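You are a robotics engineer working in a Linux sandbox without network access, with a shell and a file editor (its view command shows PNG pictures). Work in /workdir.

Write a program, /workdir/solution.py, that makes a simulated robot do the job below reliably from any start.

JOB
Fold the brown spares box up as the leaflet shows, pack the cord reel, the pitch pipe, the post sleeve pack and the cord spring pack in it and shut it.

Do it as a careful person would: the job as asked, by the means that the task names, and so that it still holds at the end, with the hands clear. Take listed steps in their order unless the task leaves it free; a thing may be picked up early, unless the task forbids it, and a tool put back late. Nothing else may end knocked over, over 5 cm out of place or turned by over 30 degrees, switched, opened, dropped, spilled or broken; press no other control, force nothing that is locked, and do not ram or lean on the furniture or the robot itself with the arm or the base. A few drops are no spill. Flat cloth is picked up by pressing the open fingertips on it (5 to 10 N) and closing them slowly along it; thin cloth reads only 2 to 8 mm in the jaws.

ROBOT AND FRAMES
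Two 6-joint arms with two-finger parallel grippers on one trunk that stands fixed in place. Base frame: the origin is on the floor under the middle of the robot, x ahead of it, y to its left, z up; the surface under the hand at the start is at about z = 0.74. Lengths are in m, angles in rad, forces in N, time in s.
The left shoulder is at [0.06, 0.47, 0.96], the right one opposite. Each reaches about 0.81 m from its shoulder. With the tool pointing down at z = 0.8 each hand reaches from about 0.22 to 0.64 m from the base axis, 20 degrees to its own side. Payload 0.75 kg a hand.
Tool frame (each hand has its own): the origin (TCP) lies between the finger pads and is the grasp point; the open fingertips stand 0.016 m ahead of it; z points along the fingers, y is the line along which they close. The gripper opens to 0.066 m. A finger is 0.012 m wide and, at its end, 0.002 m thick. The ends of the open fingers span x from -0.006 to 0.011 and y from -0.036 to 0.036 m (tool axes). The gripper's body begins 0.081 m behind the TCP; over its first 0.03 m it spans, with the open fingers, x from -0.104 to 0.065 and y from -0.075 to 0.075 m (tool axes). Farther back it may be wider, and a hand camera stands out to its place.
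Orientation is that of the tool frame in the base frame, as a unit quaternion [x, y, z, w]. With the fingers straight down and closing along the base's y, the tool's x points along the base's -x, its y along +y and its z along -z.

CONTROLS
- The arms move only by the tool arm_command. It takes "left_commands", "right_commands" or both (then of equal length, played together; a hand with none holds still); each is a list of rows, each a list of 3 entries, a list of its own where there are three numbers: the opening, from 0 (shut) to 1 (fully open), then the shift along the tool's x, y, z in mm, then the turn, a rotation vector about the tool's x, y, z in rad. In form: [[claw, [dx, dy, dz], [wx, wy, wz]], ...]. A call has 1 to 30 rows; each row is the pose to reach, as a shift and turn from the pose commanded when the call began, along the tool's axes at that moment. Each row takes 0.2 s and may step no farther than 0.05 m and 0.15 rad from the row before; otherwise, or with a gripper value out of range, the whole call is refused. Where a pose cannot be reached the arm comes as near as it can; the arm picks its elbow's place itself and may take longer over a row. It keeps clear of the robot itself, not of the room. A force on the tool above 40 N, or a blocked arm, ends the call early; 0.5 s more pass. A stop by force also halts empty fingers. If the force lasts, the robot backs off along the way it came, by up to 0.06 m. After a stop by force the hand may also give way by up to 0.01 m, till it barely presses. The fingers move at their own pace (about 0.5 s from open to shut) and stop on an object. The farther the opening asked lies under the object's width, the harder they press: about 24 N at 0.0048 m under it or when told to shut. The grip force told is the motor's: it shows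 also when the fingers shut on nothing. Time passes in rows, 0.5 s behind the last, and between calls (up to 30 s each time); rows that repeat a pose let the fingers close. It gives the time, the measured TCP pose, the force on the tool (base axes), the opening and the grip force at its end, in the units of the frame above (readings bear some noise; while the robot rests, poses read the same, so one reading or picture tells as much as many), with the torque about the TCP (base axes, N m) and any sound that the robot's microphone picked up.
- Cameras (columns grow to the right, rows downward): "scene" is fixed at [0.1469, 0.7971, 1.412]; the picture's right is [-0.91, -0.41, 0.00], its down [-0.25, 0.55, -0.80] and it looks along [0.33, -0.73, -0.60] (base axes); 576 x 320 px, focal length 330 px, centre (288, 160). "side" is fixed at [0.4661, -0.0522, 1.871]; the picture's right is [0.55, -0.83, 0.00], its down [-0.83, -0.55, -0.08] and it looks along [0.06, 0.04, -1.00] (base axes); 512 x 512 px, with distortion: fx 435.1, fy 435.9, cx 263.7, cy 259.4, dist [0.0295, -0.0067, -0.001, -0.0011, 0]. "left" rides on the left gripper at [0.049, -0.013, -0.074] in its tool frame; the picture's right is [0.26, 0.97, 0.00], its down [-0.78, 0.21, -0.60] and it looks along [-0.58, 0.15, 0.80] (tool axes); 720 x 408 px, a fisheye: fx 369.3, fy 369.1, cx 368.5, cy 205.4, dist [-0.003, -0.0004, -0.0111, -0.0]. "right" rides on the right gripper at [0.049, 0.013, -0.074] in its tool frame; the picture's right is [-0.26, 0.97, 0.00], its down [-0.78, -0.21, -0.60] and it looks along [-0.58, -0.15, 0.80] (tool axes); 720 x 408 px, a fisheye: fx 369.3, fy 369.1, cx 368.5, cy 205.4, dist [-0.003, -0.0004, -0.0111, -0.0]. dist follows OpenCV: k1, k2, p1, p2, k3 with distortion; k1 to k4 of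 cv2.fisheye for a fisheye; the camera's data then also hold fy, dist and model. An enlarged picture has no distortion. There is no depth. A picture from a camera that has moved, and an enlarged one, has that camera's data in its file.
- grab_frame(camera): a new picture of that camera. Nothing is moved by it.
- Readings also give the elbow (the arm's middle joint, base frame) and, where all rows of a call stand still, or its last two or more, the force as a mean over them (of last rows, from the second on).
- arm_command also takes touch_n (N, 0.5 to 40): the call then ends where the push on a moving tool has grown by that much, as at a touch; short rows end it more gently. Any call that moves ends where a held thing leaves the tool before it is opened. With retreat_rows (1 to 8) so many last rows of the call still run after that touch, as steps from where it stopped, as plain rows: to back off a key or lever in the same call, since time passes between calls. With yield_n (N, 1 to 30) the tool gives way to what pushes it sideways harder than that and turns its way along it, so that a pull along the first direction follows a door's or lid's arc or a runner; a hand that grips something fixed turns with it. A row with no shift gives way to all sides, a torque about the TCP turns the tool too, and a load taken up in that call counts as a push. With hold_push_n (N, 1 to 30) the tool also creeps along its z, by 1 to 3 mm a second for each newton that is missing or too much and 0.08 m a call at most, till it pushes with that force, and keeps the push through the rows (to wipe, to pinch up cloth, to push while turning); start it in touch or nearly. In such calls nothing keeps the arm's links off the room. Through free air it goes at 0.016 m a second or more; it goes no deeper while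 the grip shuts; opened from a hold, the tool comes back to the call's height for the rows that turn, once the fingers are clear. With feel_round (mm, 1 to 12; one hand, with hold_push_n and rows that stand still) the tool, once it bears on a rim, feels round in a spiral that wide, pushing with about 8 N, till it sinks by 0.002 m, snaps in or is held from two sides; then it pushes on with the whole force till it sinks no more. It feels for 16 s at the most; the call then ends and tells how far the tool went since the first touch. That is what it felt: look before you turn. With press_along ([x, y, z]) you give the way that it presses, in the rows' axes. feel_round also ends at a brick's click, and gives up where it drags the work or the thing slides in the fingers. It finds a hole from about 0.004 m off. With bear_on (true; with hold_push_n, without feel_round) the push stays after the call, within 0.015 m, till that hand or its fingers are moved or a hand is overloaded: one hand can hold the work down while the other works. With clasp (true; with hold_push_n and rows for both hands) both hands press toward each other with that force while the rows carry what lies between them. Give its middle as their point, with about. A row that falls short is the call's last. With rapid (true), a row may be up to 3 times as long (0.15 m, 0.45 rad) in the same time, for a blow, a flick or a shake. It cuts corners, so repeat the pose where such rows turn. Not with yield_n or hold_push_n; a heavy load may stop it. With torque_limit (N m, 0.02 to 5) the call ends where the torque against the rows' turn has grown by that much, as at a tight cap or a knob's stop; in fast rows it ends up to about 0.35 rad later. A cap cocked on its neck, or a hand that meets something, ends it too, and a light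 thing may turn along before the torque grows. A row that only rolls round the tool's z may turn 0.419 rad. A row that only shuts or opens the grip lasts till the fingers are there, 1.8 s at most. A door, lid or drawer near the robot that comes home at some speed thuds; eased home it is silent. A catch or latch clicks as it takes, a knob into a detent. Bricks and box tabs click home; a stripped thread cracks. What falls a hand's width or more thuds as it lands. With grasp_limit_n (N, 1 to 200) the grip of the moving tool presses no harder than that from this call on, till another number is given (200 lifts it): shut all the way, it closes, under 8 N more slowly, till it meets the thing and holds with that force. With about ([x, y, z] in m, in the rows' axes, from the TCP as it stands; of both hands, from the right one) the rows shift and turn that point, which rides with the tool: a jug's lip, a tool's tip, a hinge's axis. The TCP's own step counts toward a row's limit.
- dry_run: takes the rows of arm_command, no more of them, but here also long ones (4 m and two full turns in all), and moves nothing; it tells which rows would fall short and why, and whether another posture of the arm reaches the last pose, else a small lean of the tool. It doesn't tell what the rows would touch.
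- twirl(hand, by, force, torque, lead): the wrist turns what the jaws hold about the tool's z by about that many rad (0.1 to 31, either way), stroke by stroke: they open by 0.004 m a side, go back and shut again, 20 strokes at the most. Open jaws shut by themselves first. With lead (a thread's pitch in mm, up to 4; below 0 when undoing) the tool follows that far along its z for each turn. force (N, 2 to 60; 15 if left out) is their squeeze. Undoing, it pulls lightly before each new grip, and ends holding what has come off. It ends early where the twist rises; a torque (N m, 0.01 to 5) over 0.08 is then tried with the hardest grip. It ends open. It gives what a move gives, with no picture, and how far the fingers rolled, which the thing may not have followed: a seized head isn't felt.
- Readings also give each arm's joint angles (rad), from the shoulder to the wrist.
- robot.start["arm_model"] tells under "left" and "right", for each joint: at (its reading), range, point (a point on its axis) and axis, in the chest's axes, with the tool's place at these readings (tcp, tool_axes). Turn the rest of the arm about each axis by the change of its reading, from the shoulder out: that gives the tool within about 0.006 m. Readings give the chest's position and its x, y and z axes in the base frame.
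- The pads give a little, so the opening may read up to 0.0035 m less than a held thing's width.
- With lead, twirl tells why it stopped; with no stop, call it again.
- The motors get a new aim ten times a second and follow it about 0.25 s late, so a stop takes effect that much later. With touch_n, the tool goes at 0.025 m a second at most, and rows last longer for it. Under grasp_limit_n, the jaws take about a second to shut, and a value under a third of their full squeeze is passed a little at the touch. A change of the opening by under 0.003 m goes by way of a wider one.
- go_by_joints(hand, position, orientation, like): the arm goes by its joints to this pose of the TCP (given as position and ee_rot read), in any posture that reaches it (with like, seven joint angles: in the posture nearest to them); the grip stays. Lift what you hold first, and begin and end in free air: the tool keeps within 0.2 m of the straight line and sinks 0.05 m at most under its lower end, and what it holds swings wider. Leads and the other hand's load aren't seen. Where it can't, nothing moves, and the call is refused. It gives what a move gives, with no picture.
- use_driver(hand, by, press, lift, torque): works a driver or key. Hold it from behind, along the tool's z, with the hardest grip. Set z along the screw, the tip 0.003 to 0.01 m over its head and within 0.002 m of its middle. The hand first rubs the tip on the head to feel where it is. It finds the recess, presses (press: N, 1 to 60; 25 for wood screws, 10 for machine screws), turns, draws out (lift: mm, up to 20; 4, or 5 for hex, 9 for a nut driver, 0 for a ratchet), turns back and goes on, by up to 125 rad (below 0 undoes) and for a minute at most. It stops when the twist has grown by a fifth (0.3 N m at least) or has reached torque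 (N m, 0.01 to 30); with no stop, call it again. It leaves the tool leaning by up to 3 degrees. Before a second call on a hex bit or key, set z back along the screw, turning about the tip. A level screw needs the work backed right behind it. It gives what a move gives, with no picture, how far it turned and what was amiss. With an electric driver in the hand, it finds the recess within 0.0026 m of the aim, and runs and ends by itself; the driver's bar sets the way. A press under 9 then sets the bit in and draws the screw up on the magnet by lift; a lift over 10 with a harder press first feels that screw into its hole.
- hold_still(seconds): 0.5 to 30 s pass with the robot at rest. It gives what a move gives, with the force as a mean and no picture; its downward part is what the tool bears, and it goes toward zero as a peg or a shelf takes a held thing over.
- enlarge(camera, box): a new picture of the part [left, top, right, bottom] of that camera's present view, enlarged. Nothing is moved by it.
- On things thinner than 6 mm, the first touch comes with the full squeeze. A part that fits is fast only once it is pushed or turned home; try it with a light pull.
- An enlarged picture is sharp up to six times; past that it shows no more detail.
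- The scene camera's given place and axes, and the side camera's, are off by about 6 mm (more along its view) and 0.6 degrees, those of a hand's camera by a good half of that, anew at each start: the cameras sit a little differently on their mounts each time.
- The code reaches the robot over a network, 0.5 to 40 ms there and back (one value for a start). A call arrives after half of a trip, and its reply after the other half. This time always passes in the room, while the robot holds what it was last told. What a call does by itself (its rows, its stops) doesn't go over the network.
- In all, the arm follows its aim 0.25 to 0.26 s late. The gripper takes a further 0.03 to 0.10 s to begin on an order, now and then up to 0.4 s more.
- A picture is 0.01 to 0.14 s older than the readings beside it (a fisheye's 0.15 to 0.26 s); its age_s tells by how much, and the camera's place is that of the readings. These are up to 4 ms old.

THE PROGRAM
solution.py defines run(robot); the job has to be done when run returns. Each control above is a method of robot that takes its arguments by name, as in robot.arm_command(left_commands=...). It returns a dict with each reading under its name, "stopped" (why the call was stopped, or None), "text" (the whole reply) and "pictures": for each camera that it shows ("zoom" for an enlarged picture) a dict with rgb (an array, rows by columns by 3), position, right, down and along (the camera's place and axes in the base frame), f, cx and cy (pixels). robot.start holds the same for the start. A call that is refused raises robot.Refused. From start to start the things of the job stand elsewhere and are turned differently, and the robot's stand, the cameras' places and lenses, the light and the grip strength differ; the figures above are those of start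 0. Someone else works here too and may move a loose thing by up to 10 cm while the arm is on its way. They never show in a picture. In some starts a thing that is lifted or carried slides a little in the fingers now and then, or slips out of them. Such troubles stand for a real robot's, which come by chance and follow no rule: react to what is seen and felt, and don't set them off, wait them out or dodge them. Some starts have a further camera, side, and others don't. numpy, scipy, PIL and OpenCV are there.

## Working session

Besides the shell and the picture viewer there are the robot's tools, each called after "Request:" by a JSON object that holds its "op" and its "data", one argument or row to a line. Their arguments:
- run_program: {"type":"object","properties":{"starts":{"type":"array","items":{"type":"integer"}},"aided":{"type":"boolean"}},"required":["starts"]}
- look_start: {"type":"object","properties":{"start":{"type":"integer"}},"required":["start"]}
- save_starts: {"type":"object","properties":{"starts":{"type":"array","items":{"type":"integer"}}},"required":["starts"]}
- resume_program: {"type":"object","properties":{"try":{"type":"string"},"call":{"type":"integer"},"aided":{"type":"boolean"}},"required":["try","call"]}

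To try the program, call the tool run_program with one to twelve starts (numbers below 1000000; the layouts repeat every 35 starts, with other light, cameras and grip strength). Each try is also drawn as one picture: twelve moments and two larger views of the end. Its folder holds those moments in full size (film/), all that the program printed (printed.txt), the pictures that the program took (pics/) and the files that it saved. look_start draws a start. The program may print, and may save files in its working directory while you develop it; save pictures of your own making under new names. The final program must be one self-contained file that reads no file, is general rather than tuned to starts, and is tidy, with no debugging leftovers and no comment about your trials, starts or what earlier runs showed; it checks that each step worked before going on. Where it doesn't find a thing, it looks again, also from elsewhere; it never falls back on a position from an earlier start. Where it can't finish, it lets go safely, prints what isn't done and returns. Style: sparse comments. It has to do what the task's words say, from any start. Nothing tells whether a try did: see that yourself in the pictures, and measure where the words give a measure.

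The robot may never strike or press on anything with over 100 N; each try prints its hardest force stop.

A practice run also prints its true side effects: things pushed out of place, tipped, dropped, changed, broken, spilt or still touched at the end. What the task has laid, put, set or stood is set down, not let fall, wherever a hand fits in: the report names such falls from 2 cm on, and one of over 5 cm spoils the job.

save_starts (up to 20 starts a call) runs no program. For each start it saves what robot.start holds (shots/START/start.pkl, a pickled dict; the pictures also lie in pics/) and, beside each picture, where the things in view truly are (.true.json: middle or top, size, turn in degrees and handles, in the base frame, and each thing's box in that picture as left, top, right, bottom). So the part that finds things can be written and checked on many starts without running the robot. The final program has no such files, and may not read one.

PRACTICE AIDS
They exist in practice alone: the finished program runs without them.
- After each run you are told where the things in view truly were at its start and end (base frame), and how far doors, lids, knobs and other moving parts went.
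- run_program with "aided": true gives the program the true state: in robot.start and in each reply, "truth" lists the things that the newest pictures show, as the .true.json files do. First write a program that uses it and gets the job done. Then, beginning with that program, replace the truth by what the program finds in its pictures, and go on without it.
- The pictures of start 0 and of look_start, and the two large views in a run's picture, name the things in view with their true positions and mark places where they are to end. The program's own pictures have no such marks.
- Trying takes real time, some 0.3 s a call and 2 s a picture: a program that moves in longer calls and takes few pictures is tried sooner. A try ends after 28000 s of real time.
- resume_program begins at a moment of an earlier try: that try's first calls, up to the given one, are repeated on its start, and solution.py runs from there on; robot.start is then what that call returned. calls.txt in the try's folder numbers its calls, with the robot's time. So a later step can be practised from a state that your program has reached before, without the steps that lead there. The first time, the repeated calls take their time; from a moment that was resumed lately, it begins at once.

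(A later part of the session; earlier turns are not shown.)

```bash
cd /workdir; cat src/e_fold.py
```

```text
# ---------------------------------------------------------------- folding

def ear_name(side, end):
    return f'{SIDES[side]}_{"back" if end > 0 else "front"}_ear'


def easiest(arm, path, slants=(0,)):
    """Of the ways (sign, slant) to hold the jaws, the one that keeps the arm best off its limits along path(way)."""
    def strain(way):
        joints = [arm.solve(g.p, g.R) for g in path(way)]
        if any(q is None for q in joints) or np.abs(np.diff(joints, axis=0)).max(initial=0) > 1.6:
            return 9
        room = min(np.minimum(joints - Q_LOW, Q_HIGH - joints).min(), *(15 * off_platform(arm.body(q)) - 0.21 for q in joints))
        return 0.3 * abs(way[1] - slants[0]) + 0.01 * np.abs(joints).max(0)[5] - min(room, 0.25)
    return min(product((1, -1), slants), key=strain)


def tip_extent(R, way):
    return 0.006 * abs(way @ R[:, 0]) + 0.002 * abs(way @ R[:, 1])


def standing(p, R):
    """Where the tip is when its lowest corner is at p."""
    return p + Z * tip_extent(R, Z)


def reaching(arm, points):
    """A nearly upright hand that reaches all the points."""
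    way = np.mean(points, 0) - arm.shoulder
    for roll, lean in product((0, 45, -45, 90, -90, 135, -135), sorted(range(-20, 50, 5), key=lambda lean: abs(lean - 11))):
        R = leaning(bearing(way), lean, roll)
        if all(arm.easy(p + Z * up, R) is not None for p in points for up in (0, 0.12)):
            return R
    raise Failed(f'the {arm.name} hand does not reach {points[0].round(3)}')


def pinching(box, panel, spot, way, grip, back):
    """The goal of jaws that lie either side of a panel, drawn back from the spot by so many mm."""
    sign, slant = way
    R = frame(box.way(panel, slant, -1), box.way(panel, 0, 0, sign))
    return Goal(box.on(panel, *spot) - R[:, 2] * back * MM, R, grip)


class Hook:
    """A hand whose fingers close across a crease. Places are those of the outer finger's pad, from the crease."""

    def __init__(self, arm, crease, out, slant, lean, length):
        self.arm, self.crease, self.out, self.slant = arm, crease, out, slant
        self.roll = {}
        for self.sign in (1, -1):
            self.lean(lean)
            q = arm.solve(self.at(length, 0).p, self.R)
            self.roll[self.sign] = 9 if q is None else abs(q[5])
        self.sign = min(self.roll, key=self.roll.get)
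        self.lean(lean)

    def lean(self, degrees):
        self.R = rot(cross(self.out, Z) * -rad(degrees)) @ frame(self.slant - Z, self.out * self.sign)

    def at(self, outward, up, opening=66, force=None):
        pad = standing(self.crease + (self.out * outward + Z * up) * MM, self.R)
        return Goal(pad - self.R[:, 1] * self.sign * opening * MM / 2, self.R, opening / 66, force)


class Folder:
    """The moves that fold the box. Each begins and ends with the hands free."""
    pressed, caught, edge_force = False, False, 1

    def __init__(self, robot):
        self.rig, self.box = Rig(robot), None

    @property
    def front(self):
        return self.rig.right if self.box.mirror > 0 else self.rig.left

    @property
    def back(self):
        return self.rig.left if self.box.mirror > 0 else self.rig.right

    def approach(self, goals, height=0.1):
        """Brings the hands close, then makes sure that the box has stayed where it was."""
        self.rig.travel(goals, height)
        self.rig.settle(*goals)
        if not self.rig.sees(self.box, goals):
            raise Failed('the box has moved')

    def reaches(self, step, placed):
        rig, box = self.rig, self.box
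        self.rig, self.box = Rehearsal(rig), placed
        try:
            step()
            return True
        except Failed:
            return False
        finally:
            self.rig, self.box = rig, box

    def drag(self, to):
        """Draws the blank over the table under two fingertips.

        The one with less way to go presses less, or it would pin the card."""
        box, rig = self.box, self.rig
        spots = {self.front: (0, -20), self.back: (0, 240)}
        turns = {a: reaching(a, [box.at(*s, 3), to.at(*s, 3)]) for a, s in spots.items()}
        ways = {a: to.at(*s) - box.at(*s) for a, s in spots.items()}
        far = max(map(np.linalg.norm, ways.values()))
        press = {a: 1.5 + 6 * np.linalg.norm(way) / far for a, way in ways.items()}
        pull = {a: unit(way) * 0.38 * press[a] for a, way in ways.items()}

        def on(share):
            b = box.changed((to.state - box.state) * share)
            return {a: [Goal(standing(b.at(*s, 3), turns[a]), force=pull[a] * (share > 0) - Z * press[a])]
                    for a, s in spots.items()}

        self.approach({a: Goal(box.at(*s, 20), turns[a], 0) for a, s in spots.items()})
        rig.move(on(0), speed=0.05, wait=1)
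        self.note('pressed', self.front, None)
        self.note('pressed', self.back)
        for gone in [d for d in (0.006, 0.016, *np.arange(0.035, far, 0.03)) if d < far - 0.004] + [far, far]:
            rig.move(on(gone / far), speed=0.05)
            self.note('dragged', self.front, None)
            self.note('dragged', self.back, None)
            for a in spots:
                pull[a] += np.clip((a.aim[0] - a.pose[0]) * [500, 500, 0], -2.5, 2.5)
        rig.rise(*spots)
        self.box = to

    def hold(self, arm, spot, heading, lean):
        """The goal above the spot where a hand will hold the card down."""
        self.holder, self.spot = arm, self.box.at(*spot, 3)
        return {arm: Goal(self.spot + Z * 0.015, self.box.leaning(heading, lean), 0)}

    def bear(self, force=10, against=0):
        return [Goal(standing(self.spot, self.holder.aim[1]), force=against - Z * force)]

    def start_side(self, side):
        """Pinches a back ear across its width, one finger in the slit, and turns the side up enough to leave a gap."""
        box, rig, arm = self.box, self.rig, self.back
        hook = Hook(arm, box.at(side * 96.5, 109), box.along(side, 0), box.along(0, -0.45 - 0.25 * side), 6.5, 50)
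        self.approach({arm: hook.at(56.5, 12, 52), **self.hold(self.front, (side * 55, -45), 90, 35)})
        down = self.edge_force + 1.5 * (side < 0)
        rig.move({arm: [hook.at(56.5, 0, 45.8, -Z * down)], self.holder: self.bear(0) + self.bear(9)},
                 speed=0.03, wait=1, grasp_limit_n=30)
        self.note('down', arm, None)
        rig.move({arm: [hook.at(48, 0, 45.8, -Z * down - hook.out * (4.5 + down / 2))]}, speed=0.03, wait=1)
        self.note('edge', arm, None)
        hook.lean(-1)
        rig.move({arm: [hook.at(48.5, 0, 45.8, -Z * max(3, down) - hook.out * 2)]}, speed=0.03, wait=1)
        self.note('level', arm, None)
        hook.lean(0)
        held = hook.at(48.8, 0, 45.6)
        rig.go(arm, held.p, held.R, 39 / 66, -Z * 2, wait=3)
        self.note('shut', arm, None)
        if not rig.holds(arm, 42, 48):
            rig.go(arm, grip=48.5 / 66, force=0 * Z, wait=2, grasp_limit_n=200)
            self.edge_force += 1.2
            raise Failed('the finger did not find the slit')

        def rolled(degrees, opening):
            at, turn = box.at(side * 96.5, 0, 1.5), rot(cross(hook.out, Z) * rad(degrees))
            return Goal(at + turn @ (held.p - at), turn @ held.R, opening / 66, 0 * Z)

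        rig.move({arm: [rolled(5, 39)]}, speed=0.02)
        rig.move({arm: [rolled(17, 39), rolled(29, 39)]}, speed=0.05, wait=5)
        self.note('rolled', arm)
        rig.move({arm: [rolled(20, 39), rolled(11, 39)]}, speed=0.06)
        rig.move({arm: [rolled(11, 48.5)]}, wait=2, grasp_limit_n=200)
        rig.go(arm, arm.aim[0] + Z * 0.015, speed=0.05)
        rig.rise(*rig.arms)
        self.box = box.bent(**{SIDES[side] + '_side': 8})

    def fold_side(self, side):
        """Hooks a side that stands a little off the table and lays it over, while the other hand holds the card down."""
        box, rig, name, length = self.box, self.rig, SIDES[side] + '_side', 50.8
        if side > 0:
            arm, y, slant, holding = self.front, -55, 0.5, self.hold(self.back, (-30, 0), -90, 40)
        else:
            arm, y, slant, holding = self.back, 25, -0.2, self.hold(self.front, (40, -40), 90, 40)
        top, force, seconds = (160, 7, 6) if box[name] < 60 else (166, 10, 9)
        hook = Hook(arm, box.at(side * 96.5, y), box.along(side, 0), box.along(0, slant), 10, length)
        self.approach({arm: hook.at(length + 7, 20), **holding})

        def behind(angle, r, force):
            c, s = np.cos(rad(angle)), np.sin(rad(angle))
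            return hook.at(r * c + 1.5 * s, r * s + 1.5 - 1.5 * c, force=force * (Z * c - hook.out * s))

        push = -hook.out * 5
        path = [hook.at(length + 7, 1.5), hook.at(length - 1, 1.5, force=push)]
        rig.move({arm: path, self.holder: self.bear(0) + self.bear(13, -push / 2)}, speed=0.04)
        path = [hook.at(length * np.cos(rad(a)) - 1, length * np.sin(rad(a)) - low, force=push + Z)
                for a, low in ((20, 7), (35, 8), (50, 10))]
        rig.move({arm: path}, speed=0.04)
        self.note('50', arm)
        path = [behind(angle, length - 12, 4) for angle in range(70, top, 15)] + [behind(top, length - 12, force)]
        rig.move({arm: path, self.holder: self.bear(13, -push / 2) * 4 + self.bear(10)}, speed=0.06, wait=int(seconds * 5))
        self.note('top', arm)
        rig.move({arm: [behind(angle, length - 10, 0) for angle in (140, 120, 100, 75)]}, speed=0.1)
        rig.rise(*rig.arms)
        self.box = box.bent(**{name: 88})

    def fold_ear(self, side, end):
        """Turns an ear round its corner and pinches it towards its side. Left short of square, it would jam the end wall."""
        box, rig = self.box, self.rig
        arm, name = self.back if end > 0 else self.front, ear_name(side, end)
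        holding = self.hold(self.front, (0, -15), 90, 22) if end > 0 else self.hold(self.back, (0, 45), -90, 38)
        hook = Hook(arm, box.at(side * 96.5, end * 83.3), box.along(side, 0), box.along(0, -end * (0.65 + 0.15 * end)), 0, 0)

        def goals(*places):
            path = [hook.at(outer, 10 if opening == 66 else 13, opening) for outer, _, opening in places]
            return [Goal(g.p + box.along(0, end * place[1]) * MM, g.R, g.grip) for g, place in zip(path, places)]

        fresh, start = box[name] < 60, min(44, 33 - 36 * np.tan(rad(box[name])))
        tight = 19.5 - 1.5 * end if box[name] < 70 else 15
        self.approach({arm: goals((start, 36, 66) if fresh else (17, 62, 55))[0], **holding})
        rig.move({self.holder: self.bear(0) + self.bear(11)}, speed=0.05)
        if fresh:
            rig.move({arm: goals((min(0, start), 42, 66), (-25, 36, 66), (-40, 18, 66), (-42, -7, 66))}, speed=0.06, wait=2)
            self.note('105', arm)
            rig.move({arm: goals((-40, 62, 66), (17, 62, 55))}, speed=0.1)
            self.note('back', arm)
        # the outer finger keeps well off the side till it is past the corner
        rig.move({arm: goals((17, 0, 55), (16, -10, 51), (9, -20, 40), (4, -28, 32), (2, -36, tight))}, speed=0.06, wait=26)
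        self.note('pinch', arm)
        self.caught = end < 0 and rig.lag(arm, box.along(0, 1)) > 0.0055
        rig.move({arm: goals((5, -25, 36), (12, 0, 52), (12, 30, 52))}, speed=0.1)
        rig.rise(*rig.arms)
        self.box = box.bent(**{name: 92})

    def free_ear(self, side):
        """Leans a side outward, which draws the tip of its front ear out of the slot."""
        box, rig, arm = self.box, self.rig, self.front
        hook = Hook(arm, box.at(side * 96.5, -50), box.along(side, 0), box.along(0, 0.5), 0, 0)
        self.approach({arm: hook.at(-20, 40, 0), **self.hold(self.back, (0, 45), -90, 38)})
        rig.move({self.holder: self.bear(0) + self.bear(11)}, speed=0.05)
        rig.go(arm, hook.at(3, 40, 0).p, speed=0.04, wait=3)
        self.note('leant', arm)
        rig.go(arm, hook.at(-15, 40, 0).p, speed=0.04)
        rig.rise(*rig.arms)

    def roll_front(self, x=55):
        """Lifts the tray by a side to get under the front panel, then raises it and rolls the inner wall over the ears."""
        box, rig, arm = self.box, self.rig, self.front
        hook = Hook(arm, box.at(x, -86.6), box.along(0, -1), 0 * Z, 45, 107)
        wall = Hook(self.back, box.at(96.5, 35), box.along(1, 0), box.along(0, -0.8), 0, 0)

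        def way(degrees):
            return A([np.cos(rad(degrees)), np.sin(rad(degrees))])

        def inner(wall, top, roll, s):
            return A([0, 1.5]) + 50.9 * way(wall) + 6.8 * way(wall + top) + s * way(wall + roll) + 1.5 * way(wall + roll - 90)

        def behind(wall, top, roll, opening):
            tip = inner(wall, top, roll, 49) - (12 + kink / 8) * way(max(wall + roll, 66))
            return hook.at(*(tip - opening * way(135)), opening)

        def astride(top, roll, lean, s):
            tip, across = inner(90, top, roll, s), way(-lean)
            corner = A([1.5, 53.5]) - tip
            opening = max((1.5 - tip[0]) / across[0], corner @ across - 0.08 * corner @ way(90 - lean))
            hook.lean(lean)
            return hook.at(*(tip + across * opening), opening, -Z * 3)

        flat, rolled, kink = box['front_wall'] < 35, box['inner_wall'] > 60, box['wall_top']
        stages = (34, 9, 16, 0), (50, 10, 17, 0), (70, 10, 17, 20), (90, 10, 17, 40), (90, 35, 45, 52), (90, 62, 72, 60)
        raising = [behind(angle, *(A([top, roll]) + kink * (1 - top / 62)), opening)
                   for angle, top, roll, opening in stages if angle > min(box['front_wall'], 85) - 16]
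        outside = Goal(raising[0].p + hook.out * 0.025, hook.R, raising[0].grip)
        self.approach({arm: hook.at(54, 22, 66) if rolled else hook.at(122, 12, 0) if flat else outside,
                       self.back: wall.at(15, 28, 30)})
        rig.move({self.back: [wall.at(1.5, 28, 0)]}, wait=3)
        if flat and not rolled:
            rig.move({self.back: [wall.at(1.5, 62, 0)]}, speed=0.05, wait=1)
            rig.move({arm: [hook.at(116, 7, 0), hook.at(100, 7, 0)]}, speed=0.05)
            self.note('under', arm)
            rig.move({arm: [behind(13, 4, 6, 0), behind(20, 6, 10, 0)],
                      self.back: [wall.at(1.5, 40, 0), wall.at(1.5, 28, 0, -Z * 4)]}, speed=0.04)
        rig.move({arm: [hook.at(24, 27), hook.at(13, 32), hook.at(1.5, 32)] if rolled else raising,
                  self.back: [Goal(force=-Z * 4)]}, speed=0.05)
        if not rolled:
            self.box = box.bent(front_wall=50, wall_top=max(kink, 55))  # as it springs back if the roll breaks off
        self.note(72, arm, pic=True)
        if rig.lag(arm, -Z) > 0.017:
            raise Failed('the front panel has sprung between the fingers')
        for top, roll, lean, s in (85, 96, 32, 40), (96, 120, 18, 43), (96, 140, 5, 45), (96, 155, -2, 46):
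            rig.move({arm: [astride(top, roll, lean, s)]}, speed=0.05)
            self.note(roll, arm)
        self.box = box.bent(**{name: 90 for name in PANELS if 'front' in name or name.endswith(('side', 'top', 'inner_wall'))})
        hook.lean(-5)
        rig.move({arm: [hook.at(1.5, 11, 27, 0 * Z)]}, speed=0.05)
        self.squeeze_wall(hook, (8, 12, 16, 16))
        rig.move({arm: [hook.at(8, 14, 24, 0 * Z)], self.back: [wall.at(12, 28, 24, 0 * Z)]}, wait=3)
        self.note('open', arm)
        rig.rise(*rig.arms)

    def squeeze_wall(self, hook, pulls=()):
        """Squeezes the rolled wall and rocks the jaws, which draws the tabs over their slots and down.

        Where the grip is too weak for that, the arm adds a pull against the other hand."""
        rig, arm = self.rig, hook.arm
        hook.lean(5)
        rig.move({arm: [Goal(grip=0), Goal(hook.at(1.5, 11, 10).p, hook.R, force=0 * Z)]}, speed=0.03, wait=4)
        self.note('squeezed', arm)
        for pull in pulls:
            if rig.holds(arm, 0, 10):
                break
            width, pull = arm.width / MM, unit((arm.aim[0] - self.back.aim[0]) * [1, 1, 0]) * pull
            hook.lean(-5)
            rig.move({arm: [Goal(grip=(width + 3.5) / 66), hook.at(3, 9, width + 3.5, 0 * Z)],
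                      self.back: [Goal(), Goal(force=-Z * 4)]}, speed=0.05)
            self.note('again', arm)
            rig.move({arm: [Goal(grip=0)]}, wait=1)
            hook.lean(8)
            rig.move({arm: [Goal(force=pull), Goal(hook.at(1.5, 9, 10).p, hook.R)],
                      self.back: [Goal(force=-pull - Z * 4)]}, speed=0.04, wait=4)
            self.note('pulled', arm)
            self.note('holder', self.back, None)
        hook.lean(-7)
        eased = {self.back: [Goal(force=-Z * 4)]} if pulls else {}
        rig.move({arm: [Goal(R=hook.R, force=0 * Z), Goal(force=-Z * 6)], **eased}, speed=0.03, wait=2)
        self.note('rocked', arm)

    def press_tabs(self):
        box, rig, arm = self.box, self.rig, self.front
        top = box.at(0, -81, 54)
        along = Hook(arm, top, box.along(1, 0), 0 * Z, 0, 0)
        self.approach({arm: Goal(top + Z * 0.012, along.R, 0.6)})
        rig.move({arm: [Goal(top, force=-Z * 13)]}, speed=0.04, wait=6)
        self.note('press', arm)
        rig.rise(arm)
        self.pressed = rig.clicks > 1
        if not self.pressed:
            across = Hook(arm, box.at(45, -86.6), box.along(0, -1), 0 * Z, 0, 0)
            self.approach({arm: across.at(12, 13, 34)})
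            self.squeeze_wall(across)
            rig.move({arm: [across.at(8, 14, 24, 0 * Z)]}, wait=3)
            rig.rise(arm)

    def side_grasp(self, box, sign, force=0):
        R = frame(box.way('base', 0, 0.5, -1), box.way('base', sign, 0))
        return Goal(box.on('base', 96.5, -36, 28.5), R, 0, -Z * force)

    def take_side(self, later=(), sign=0):
        """The front hand takes the far side between its jaws, pointing to the lid, and bears down on it."""
        rig, arm = self.rig, self.front
        sign = sign or easiest(arm, lambda way: [self.side_grasp(b, way[0]) for b in (self.box, *later)])[0]
        grasp = self.side_grasp(self.box, sign)
        self.approach({arm: Goal(grasp.p, grasp.R, 0.55)})
        rig.move({arm: [grasp]}, wait=3)
        self.note('side taken', arm)
        if not rig.holds(arm, 1, 6):
            raise Failed('the side is not between the jaws')
        rig.go(arm, force=-Z * 5, speed=0.05)
        return sign

    def leave_side(self):
        self.rig.go(self.front, force=0 * Z, speed=0.05)
        self.rig.go(self.front, grip=0.45, wait=3)
        self.rig.rise(self.front)

    def slide(self, to):
        """Moves the tray over the table by its far side."""
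        way = [self.box.changed((to.state - self.box.state) * share) for share in np.linspace(0, 1, 7)]
        sign = self.take_side(way)
        self.rig.move({self.front: [self.side_grasp(b, sign) for b in way]}, speed=0.08, wait=1, carrying=True)
        self.box = to
        self.leave_side()

    def raise_lid(self):
        """Draws lid and back wall up by the flap and holds them till their creases have set.

        The tray is tipped to free a flat lid."""
        box, rig, arm = self.box, self.rig, self.back
        wall, lid, flap = (box[name] for name in LID_PARTS[:3])
        first = box.bent(base=np.clip(18 - 1.2 * wall - lid, 0, 18), flap=max(flap, 42 - wall - lid))
        if flap > 30:
            stages = [(0, max(wall, 50), max(lid, 22), 38), (0, 70, 26, 20)]
        else:
            stages = [(9, 0, 15, 28), (0, 3, 25, 12), (0, 20, 32, -4), (0, 42, 35, -18), (0, 64, 37, -32), (0, 86, 38, -45)]
        shapes = [box.bent(base=t, back_wall=w, lid=l, flap=f) for t, w, l, f in stages if w + l > wall + lid]
        rest = box.bent(back_wall=45, lid=19, flap=flap - 10 if flap > 30 else -22)
        spot, slip = A([50 if first['base'] else -30, 322]), A([0, 0.12 * (first['flap'] - flap)])

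        def holding(b, way, grip=0, back=0):
            return pinching(b, 'flap', spot + slip * (b is not first), way, grip, back)

        def side(b, force=0):
            return self.side_grasp(b, held, force)

        held = self.take_side(sign=box.mirror)
        way = easiest(arm, lambda way: [holding(first, way, back=60)] + [holding(b, way) for b in [first] + shapes],
                      (0.27, 0.1, 0.45))
        ready = holding(first, way, 0.9, 60)
        over = first.on('flap', *spot) - first.bent(flap=flap).on('flap', *spot)
        rig.swing({arm: Goal(ready.p + Z * 0.1, ready.R, 0.9)})
        if first['base']:
            rig.move({self.front: [side(box.bent(base=first['base'] * share)) for share in (0.5, 1)]},
                     speed=0.06, carrying=True)
        rig.move({arm: [Goal(ready.p - over), Goal(holding(first, way).p - over)]})
        self.note('before', arm, pic=True)
        rig.move({arm: [Goal(grip=0.3), holding(first, way)]}, speed=0.03, wait=3)
        self.note('pinched', arm, pic=True)
        if not rig.holds(arm, 1, 12):
            raise Failed('the flap is not between the jaws')
        for b in shapes:
            rig.move({arm: [holding(b, way)], self.front: [side(b, 0 if b['base'] else 6)]}, speed=0.08)
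            self.note(f'{b["back_wall"]}', arm, pic=True)
        rig.go(arm, wait=35)
        self.note('held', arm, pic=True)
        rig.move({arm: [holding(b, way) for b in shapes[-2::-1] if b['back_wall'] > 55] + [holding(rest, way)]}, speed=0.1)
        rig.move({arm: [Goal(grip=0.6)]}, wait=2)
        rig.move({arm: [holding(rest, way, 0.6, 45)]})
        self.note('free', arm, pic=True)
        self.box = rest
        rig.rise(arm, height=0.28)
        self.leave_side()

    def bend(self, panel, spot, slants, stages, seconds, rest, away, slack=0):
        """Pinches a panel of the raised lid and turns it about its crease through the stages (hinge angles)."""
        box, rig, arm = self.box, self.rig, self.back

        def holding(b, way, grip=0, back=0):
            return pinching(b, panel, spot, way, grip, back)

        def coming(way):
            ready = holding(box, way, 1, 75)
            return [Goal(ready.p + box.along(0, 0.045, 0.05), ready.R, 1), ready, holding(box, way, 1)]

        shapes = [box.bent(**stage) for stage in stages if stage[panel] > box[panel] + 5]
        way = easiest(arm, lambda way: coming(way) + [holding(b, way) for b in shapes], slants)
        rig.swing({arm: coming(way)[0]})
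        rig.move({arm: coming(way)[1:]})
        self.note('before', arm, shape=box)
        rig.move({arm: [Goal(grip=0)]}, wait=4)
        self.note('pinched', arm)
        if not rig.holds(arm, 1, 12):
            raise Failed('the card is not between the jaws')
        rig.move({arm: [holding(b, way) for b in shapes]}, speed=0.08, wait=int(seconds * 5))
        self.note('bent', arm, pic=True, shape=shapes[-1])
        self.box = box.bent(**{panel: rest})
        back = [holding(b, way) for b in shapes[-2::-1] if b[panel] > rest + 10]
        rig.move({arm: back + [holding(self.box.bent(lid=box['lid'] - slack), way)]}, speed=0.1)
        rig.move({arm: [Goal(grip=0.5)]}, wait=2)
        rig.move({arm: [Goal(holding(self.box, way, back=back_off).p) for back_off in (0, away)]})
        self.note('free', arm, shape=self.box)

    def bend_wing(self, side):
        """Turns a wing in and then pinches it against the lid. Left short of square, it would land on the side."""
        rig, arm, wing = self.rig, self.back, SIDES[side] + '_wing'
        fresh = self.box[wing] < 72
        self.take_side()
        if fresh:
            stages = [{wing: angle} for angle in (25, 50, 75, 95, 115, 135, 151)]
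            self.bend(wing, (side * 125, 263), -side * A([0.5, 0.35, 0.65, 0.25]), stages, 4, 94, 60)
            rig.go(arm, arm.aim[0] + self.box.way('lid', 0, 1) * 0.05)

        def astride(way, angle, loose=0, aside=0, back=0):
            half = rad(180 - angle) / 2
            opening = 62 * np.sin(half) + 3 / np.cos(half) + loose
            spot = side * (99 + aside - 31 * np.cos(half)), 257
            return pinching(self.box.bent(**{wing: -np.degrees(half)}), wing, spot, way, opening / 66, back)

        def coming(way):
            return [astride(way, 90, 16, 40, 100), astride(way, 90, 16, 40), astride(way, 90, 16)]

        def closing(way):
            return [astride(way, angle) for angle in (95, 110, 125, 145, 160, 173.5)]

        way = easiest(arm, lambda way: coming(way) + closing(way), -side * A([0.25, 0.1, 0.4, 0]))
        rig.swing({arm: coming(way)[0]})
        rig.move({arm: coming(way)[1:]})
        self.note('beside', arm, pic=True)
        rig.move({arm: closing(way)}, speed=0.035, wait=35)
        self.note('flat', arm, pic=True)
        leaving = (145, 3), (125, 6), (110, 10), (100, 18), (100, 18, 40), (100, 18, 40, 70)
        rig.move({arm: [astride(way, *stage) for stage in leaving]}, speed=0.1)
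        self.box = self.box.bent(**{wing: 96})
        rig.rise(arm, height=0.26)
        self.leave_side()

    def bend_flap(self):
        wall, lid = self.box['back_wall'], self.box['lid']
        drop = max(0, wall + lid - 36)
        stages = [dict(flap=flap, back_wall=wall - drop * share * 0.1, lid=lid - drop * share * 0.9)
                  for flap, share in ((25, 0.12), (50, 0.32), (75, 0.55), (100, 0.77), (128, 1))]
        self.take_side()
        self.bend('flap', (-35, 316), (0.4, 0.5, 0.25, 0.1), stages, 9, 73, 42, 0.7 * drop)
        self.rig.rise(self.back, height=0.28)
        self.leave_side()

    def push_lid(self):
        """Pushes the lid over close to its crease, so that the back wall stands first; the other hand backs the box."""
        box, rig, arm = self.box, self.rig, self.back
        stop = Hook(self.front, box.at(0, -88), box.along(0, -1), 0 * Z, 52, 0)
        push = Hook(arm, box.at(0, 88), box.along(0, 1), 0 * Z, 45, 0)
        clear = max(150, box.local(box.outlines())[:, 1].max() - 55)

        def pushing(wall, lid, up, force):
            shape = box.bent(back_wall=wall, lid=lid)
            return Goal(shape.on('lid', 0, 137.5 + up, 0), push.R, 0, shape.way('lid', 0, 0, 1) * force)

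        def go_through(*stages):
            rig.move({arm: [pushing(*stage) for stage in stages],
                      self.front: [Goal(force=box.along(0, s[3])) for s in stages]}, speed=0.04, wait=2)
            self.note('pushed', arm)
            self.note('stop', self.front)
            if rig.lag(arm, box.along(0, -1)) > 0.0095:
                rig.move({arm: [pushing(68, 37, 17, 0), push.at(63, 42, 0), push.at(65, 19, 0), push.at(clear, 19, 0)]},
                         speed=0.08)
                raise Failed('the lid does not go down between the sides')

        rig.swing({arm: push.at(clear + 20, 260, 0)})
        rig.move({arm: [push.at(clear, 100, 0)]})
        self.approach({self.front: stop.at(12, 30, 0), arm: push.at(clear, 10, 0)})
        rig.move({self.front: [stop.at(2, 30, 0)],
                  arm: [push.at(clear - 55, 10, 0), push.at(65, 19, 0), push.at(63, 42, 0)]}, speed=0.1)
        self.note('behind', arm, pic=True)
        push.lean(50)
        go_through((52, 32, 17, 1), (68, 37, 17, 2), (85, 41, 17, 3), (90, 45, 18, 4), (90, 54, 25, 4), (90, 62, 34, 3.5))
        go_through((90, 65, 50, 2.5), (90, 66, 64, 1.5), (90, 66, 58, 1))
        self.box = box.bent(back_wall=90, lid=66)

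    def tuck_flap(self):
        """One jaw takes the lid over while the other turns the flap in; the second hand backs the box."""
        box, rig, arm = self.box, self.rig, self.front
        tuck = Hook(arm, box.at(0, -88), box.along(0, -1), 0 * Z, 15, 0)
        stop = Hook(self.back, box.at(0, 88), box.along(0, 1), 0 * Z, 50, 0)

        def on_lid(lid, behind, lean, opening, force):
            _, y, z = box.local(box.bent(lid=lid).on('lid', 0, 300.5 - behind, 0))
            tuck.lean(lean)
            return tuck.at(opening * np.cos(rad(lean)) - 88 - y, z - opening * np.sin(rad(lean)), opening, force)

        def astride(lid, flap, push=0, down=0):
            lean = max(6, lid - 63)
            across, deep = 37 * np.cos(rad(lean + 90 - lid)), 37 * np.sin(rad(lean + 90 - lid))
            ahead = ((deep - 1.5) * np.cos(rad(flap)) + 1.5) / np.sin(rad(flap))
            return on_lid(lid, across - ahead, lean, 37, box.along(0, push, -down))

        rig.move({arm: [Goal(force=0 * Z), tuck.at(50, 40, 0), tuck.at(40, 135, 0), tuck.at(45, 190, 37),
                        on_lid(42, 14, 6, 37, 0 * Z)]})
        rig.move({arm: [on_lid(52, 14, 6, 37, 0 * Z)]}, speed=0.06)
        rig.settle(arm, within=0.002)
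        self.note('above', arm, pic=True, shape=box)
        rig.move({arm: [on_lid(60, 15, 6, 37, 0 * Z), astride(69, 45, 0, 0.5)]}, speed=0.06)
        self.note('caught', arm, pic=True)
        rig.move({self.back: [stop.at(-20, 85, 0, 0 * Z), stop.at(14, 62, 0), stop.at(10, 45, 0), stop.at(-1, 45, 0)]},
                 speed=0.08)
        self.note('backed', self.back)
        for lid, flap, force in (70, 85, 2.5), (70, 106, 4.5), (75, 108, 4.5), (80.5, 104, 4):
            rig.move({arm: [astride(lid, flap, force, 1)], self.back: [Goal(force=box.along(0, -force))]}, speed=0.04)
            self.note(f'{lid} {flap}', arm)
        rig.make_up(arm, -Z)
        self.note('deep', arm, pic=True)
        self.note('stop', self.back)
        down = -arm.force[2]
        rig.move({arm: [astride(80.5, 88, 0, down)], self.back: [Goal(force=0 * Z)]}, speed=0.02)
        self.note('eased', arm, pic=True)
        self.note('stop', self.back)
        rig.move({arm: [on_lid(83, 30, 0, 37, -Z * down)]}, speed=0.03)
        self.note('turned', arm, pic=True)
        rig.move({arm: [on_lid(90.5, 33, -5, 37, -Z * 0.5)]}, speed=0.03)
        rig.make_up(arm, -Z)
        rig.move({arm: [Goal()]}, wait=40)
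        self.note('pressed', arm, pic=True)
        rig.move({arm: [on_lid(80, 33, -5, 37, 0 * Z)], self.back: [stop.at(12, 46, 0)]}, speed=0.04)
        self.note('free', arm, pic=True)
        rig.rise(*rig.arms, height=0.12)
        self.box = box.bent(back_wall=89, lid=91, flap=88)
```

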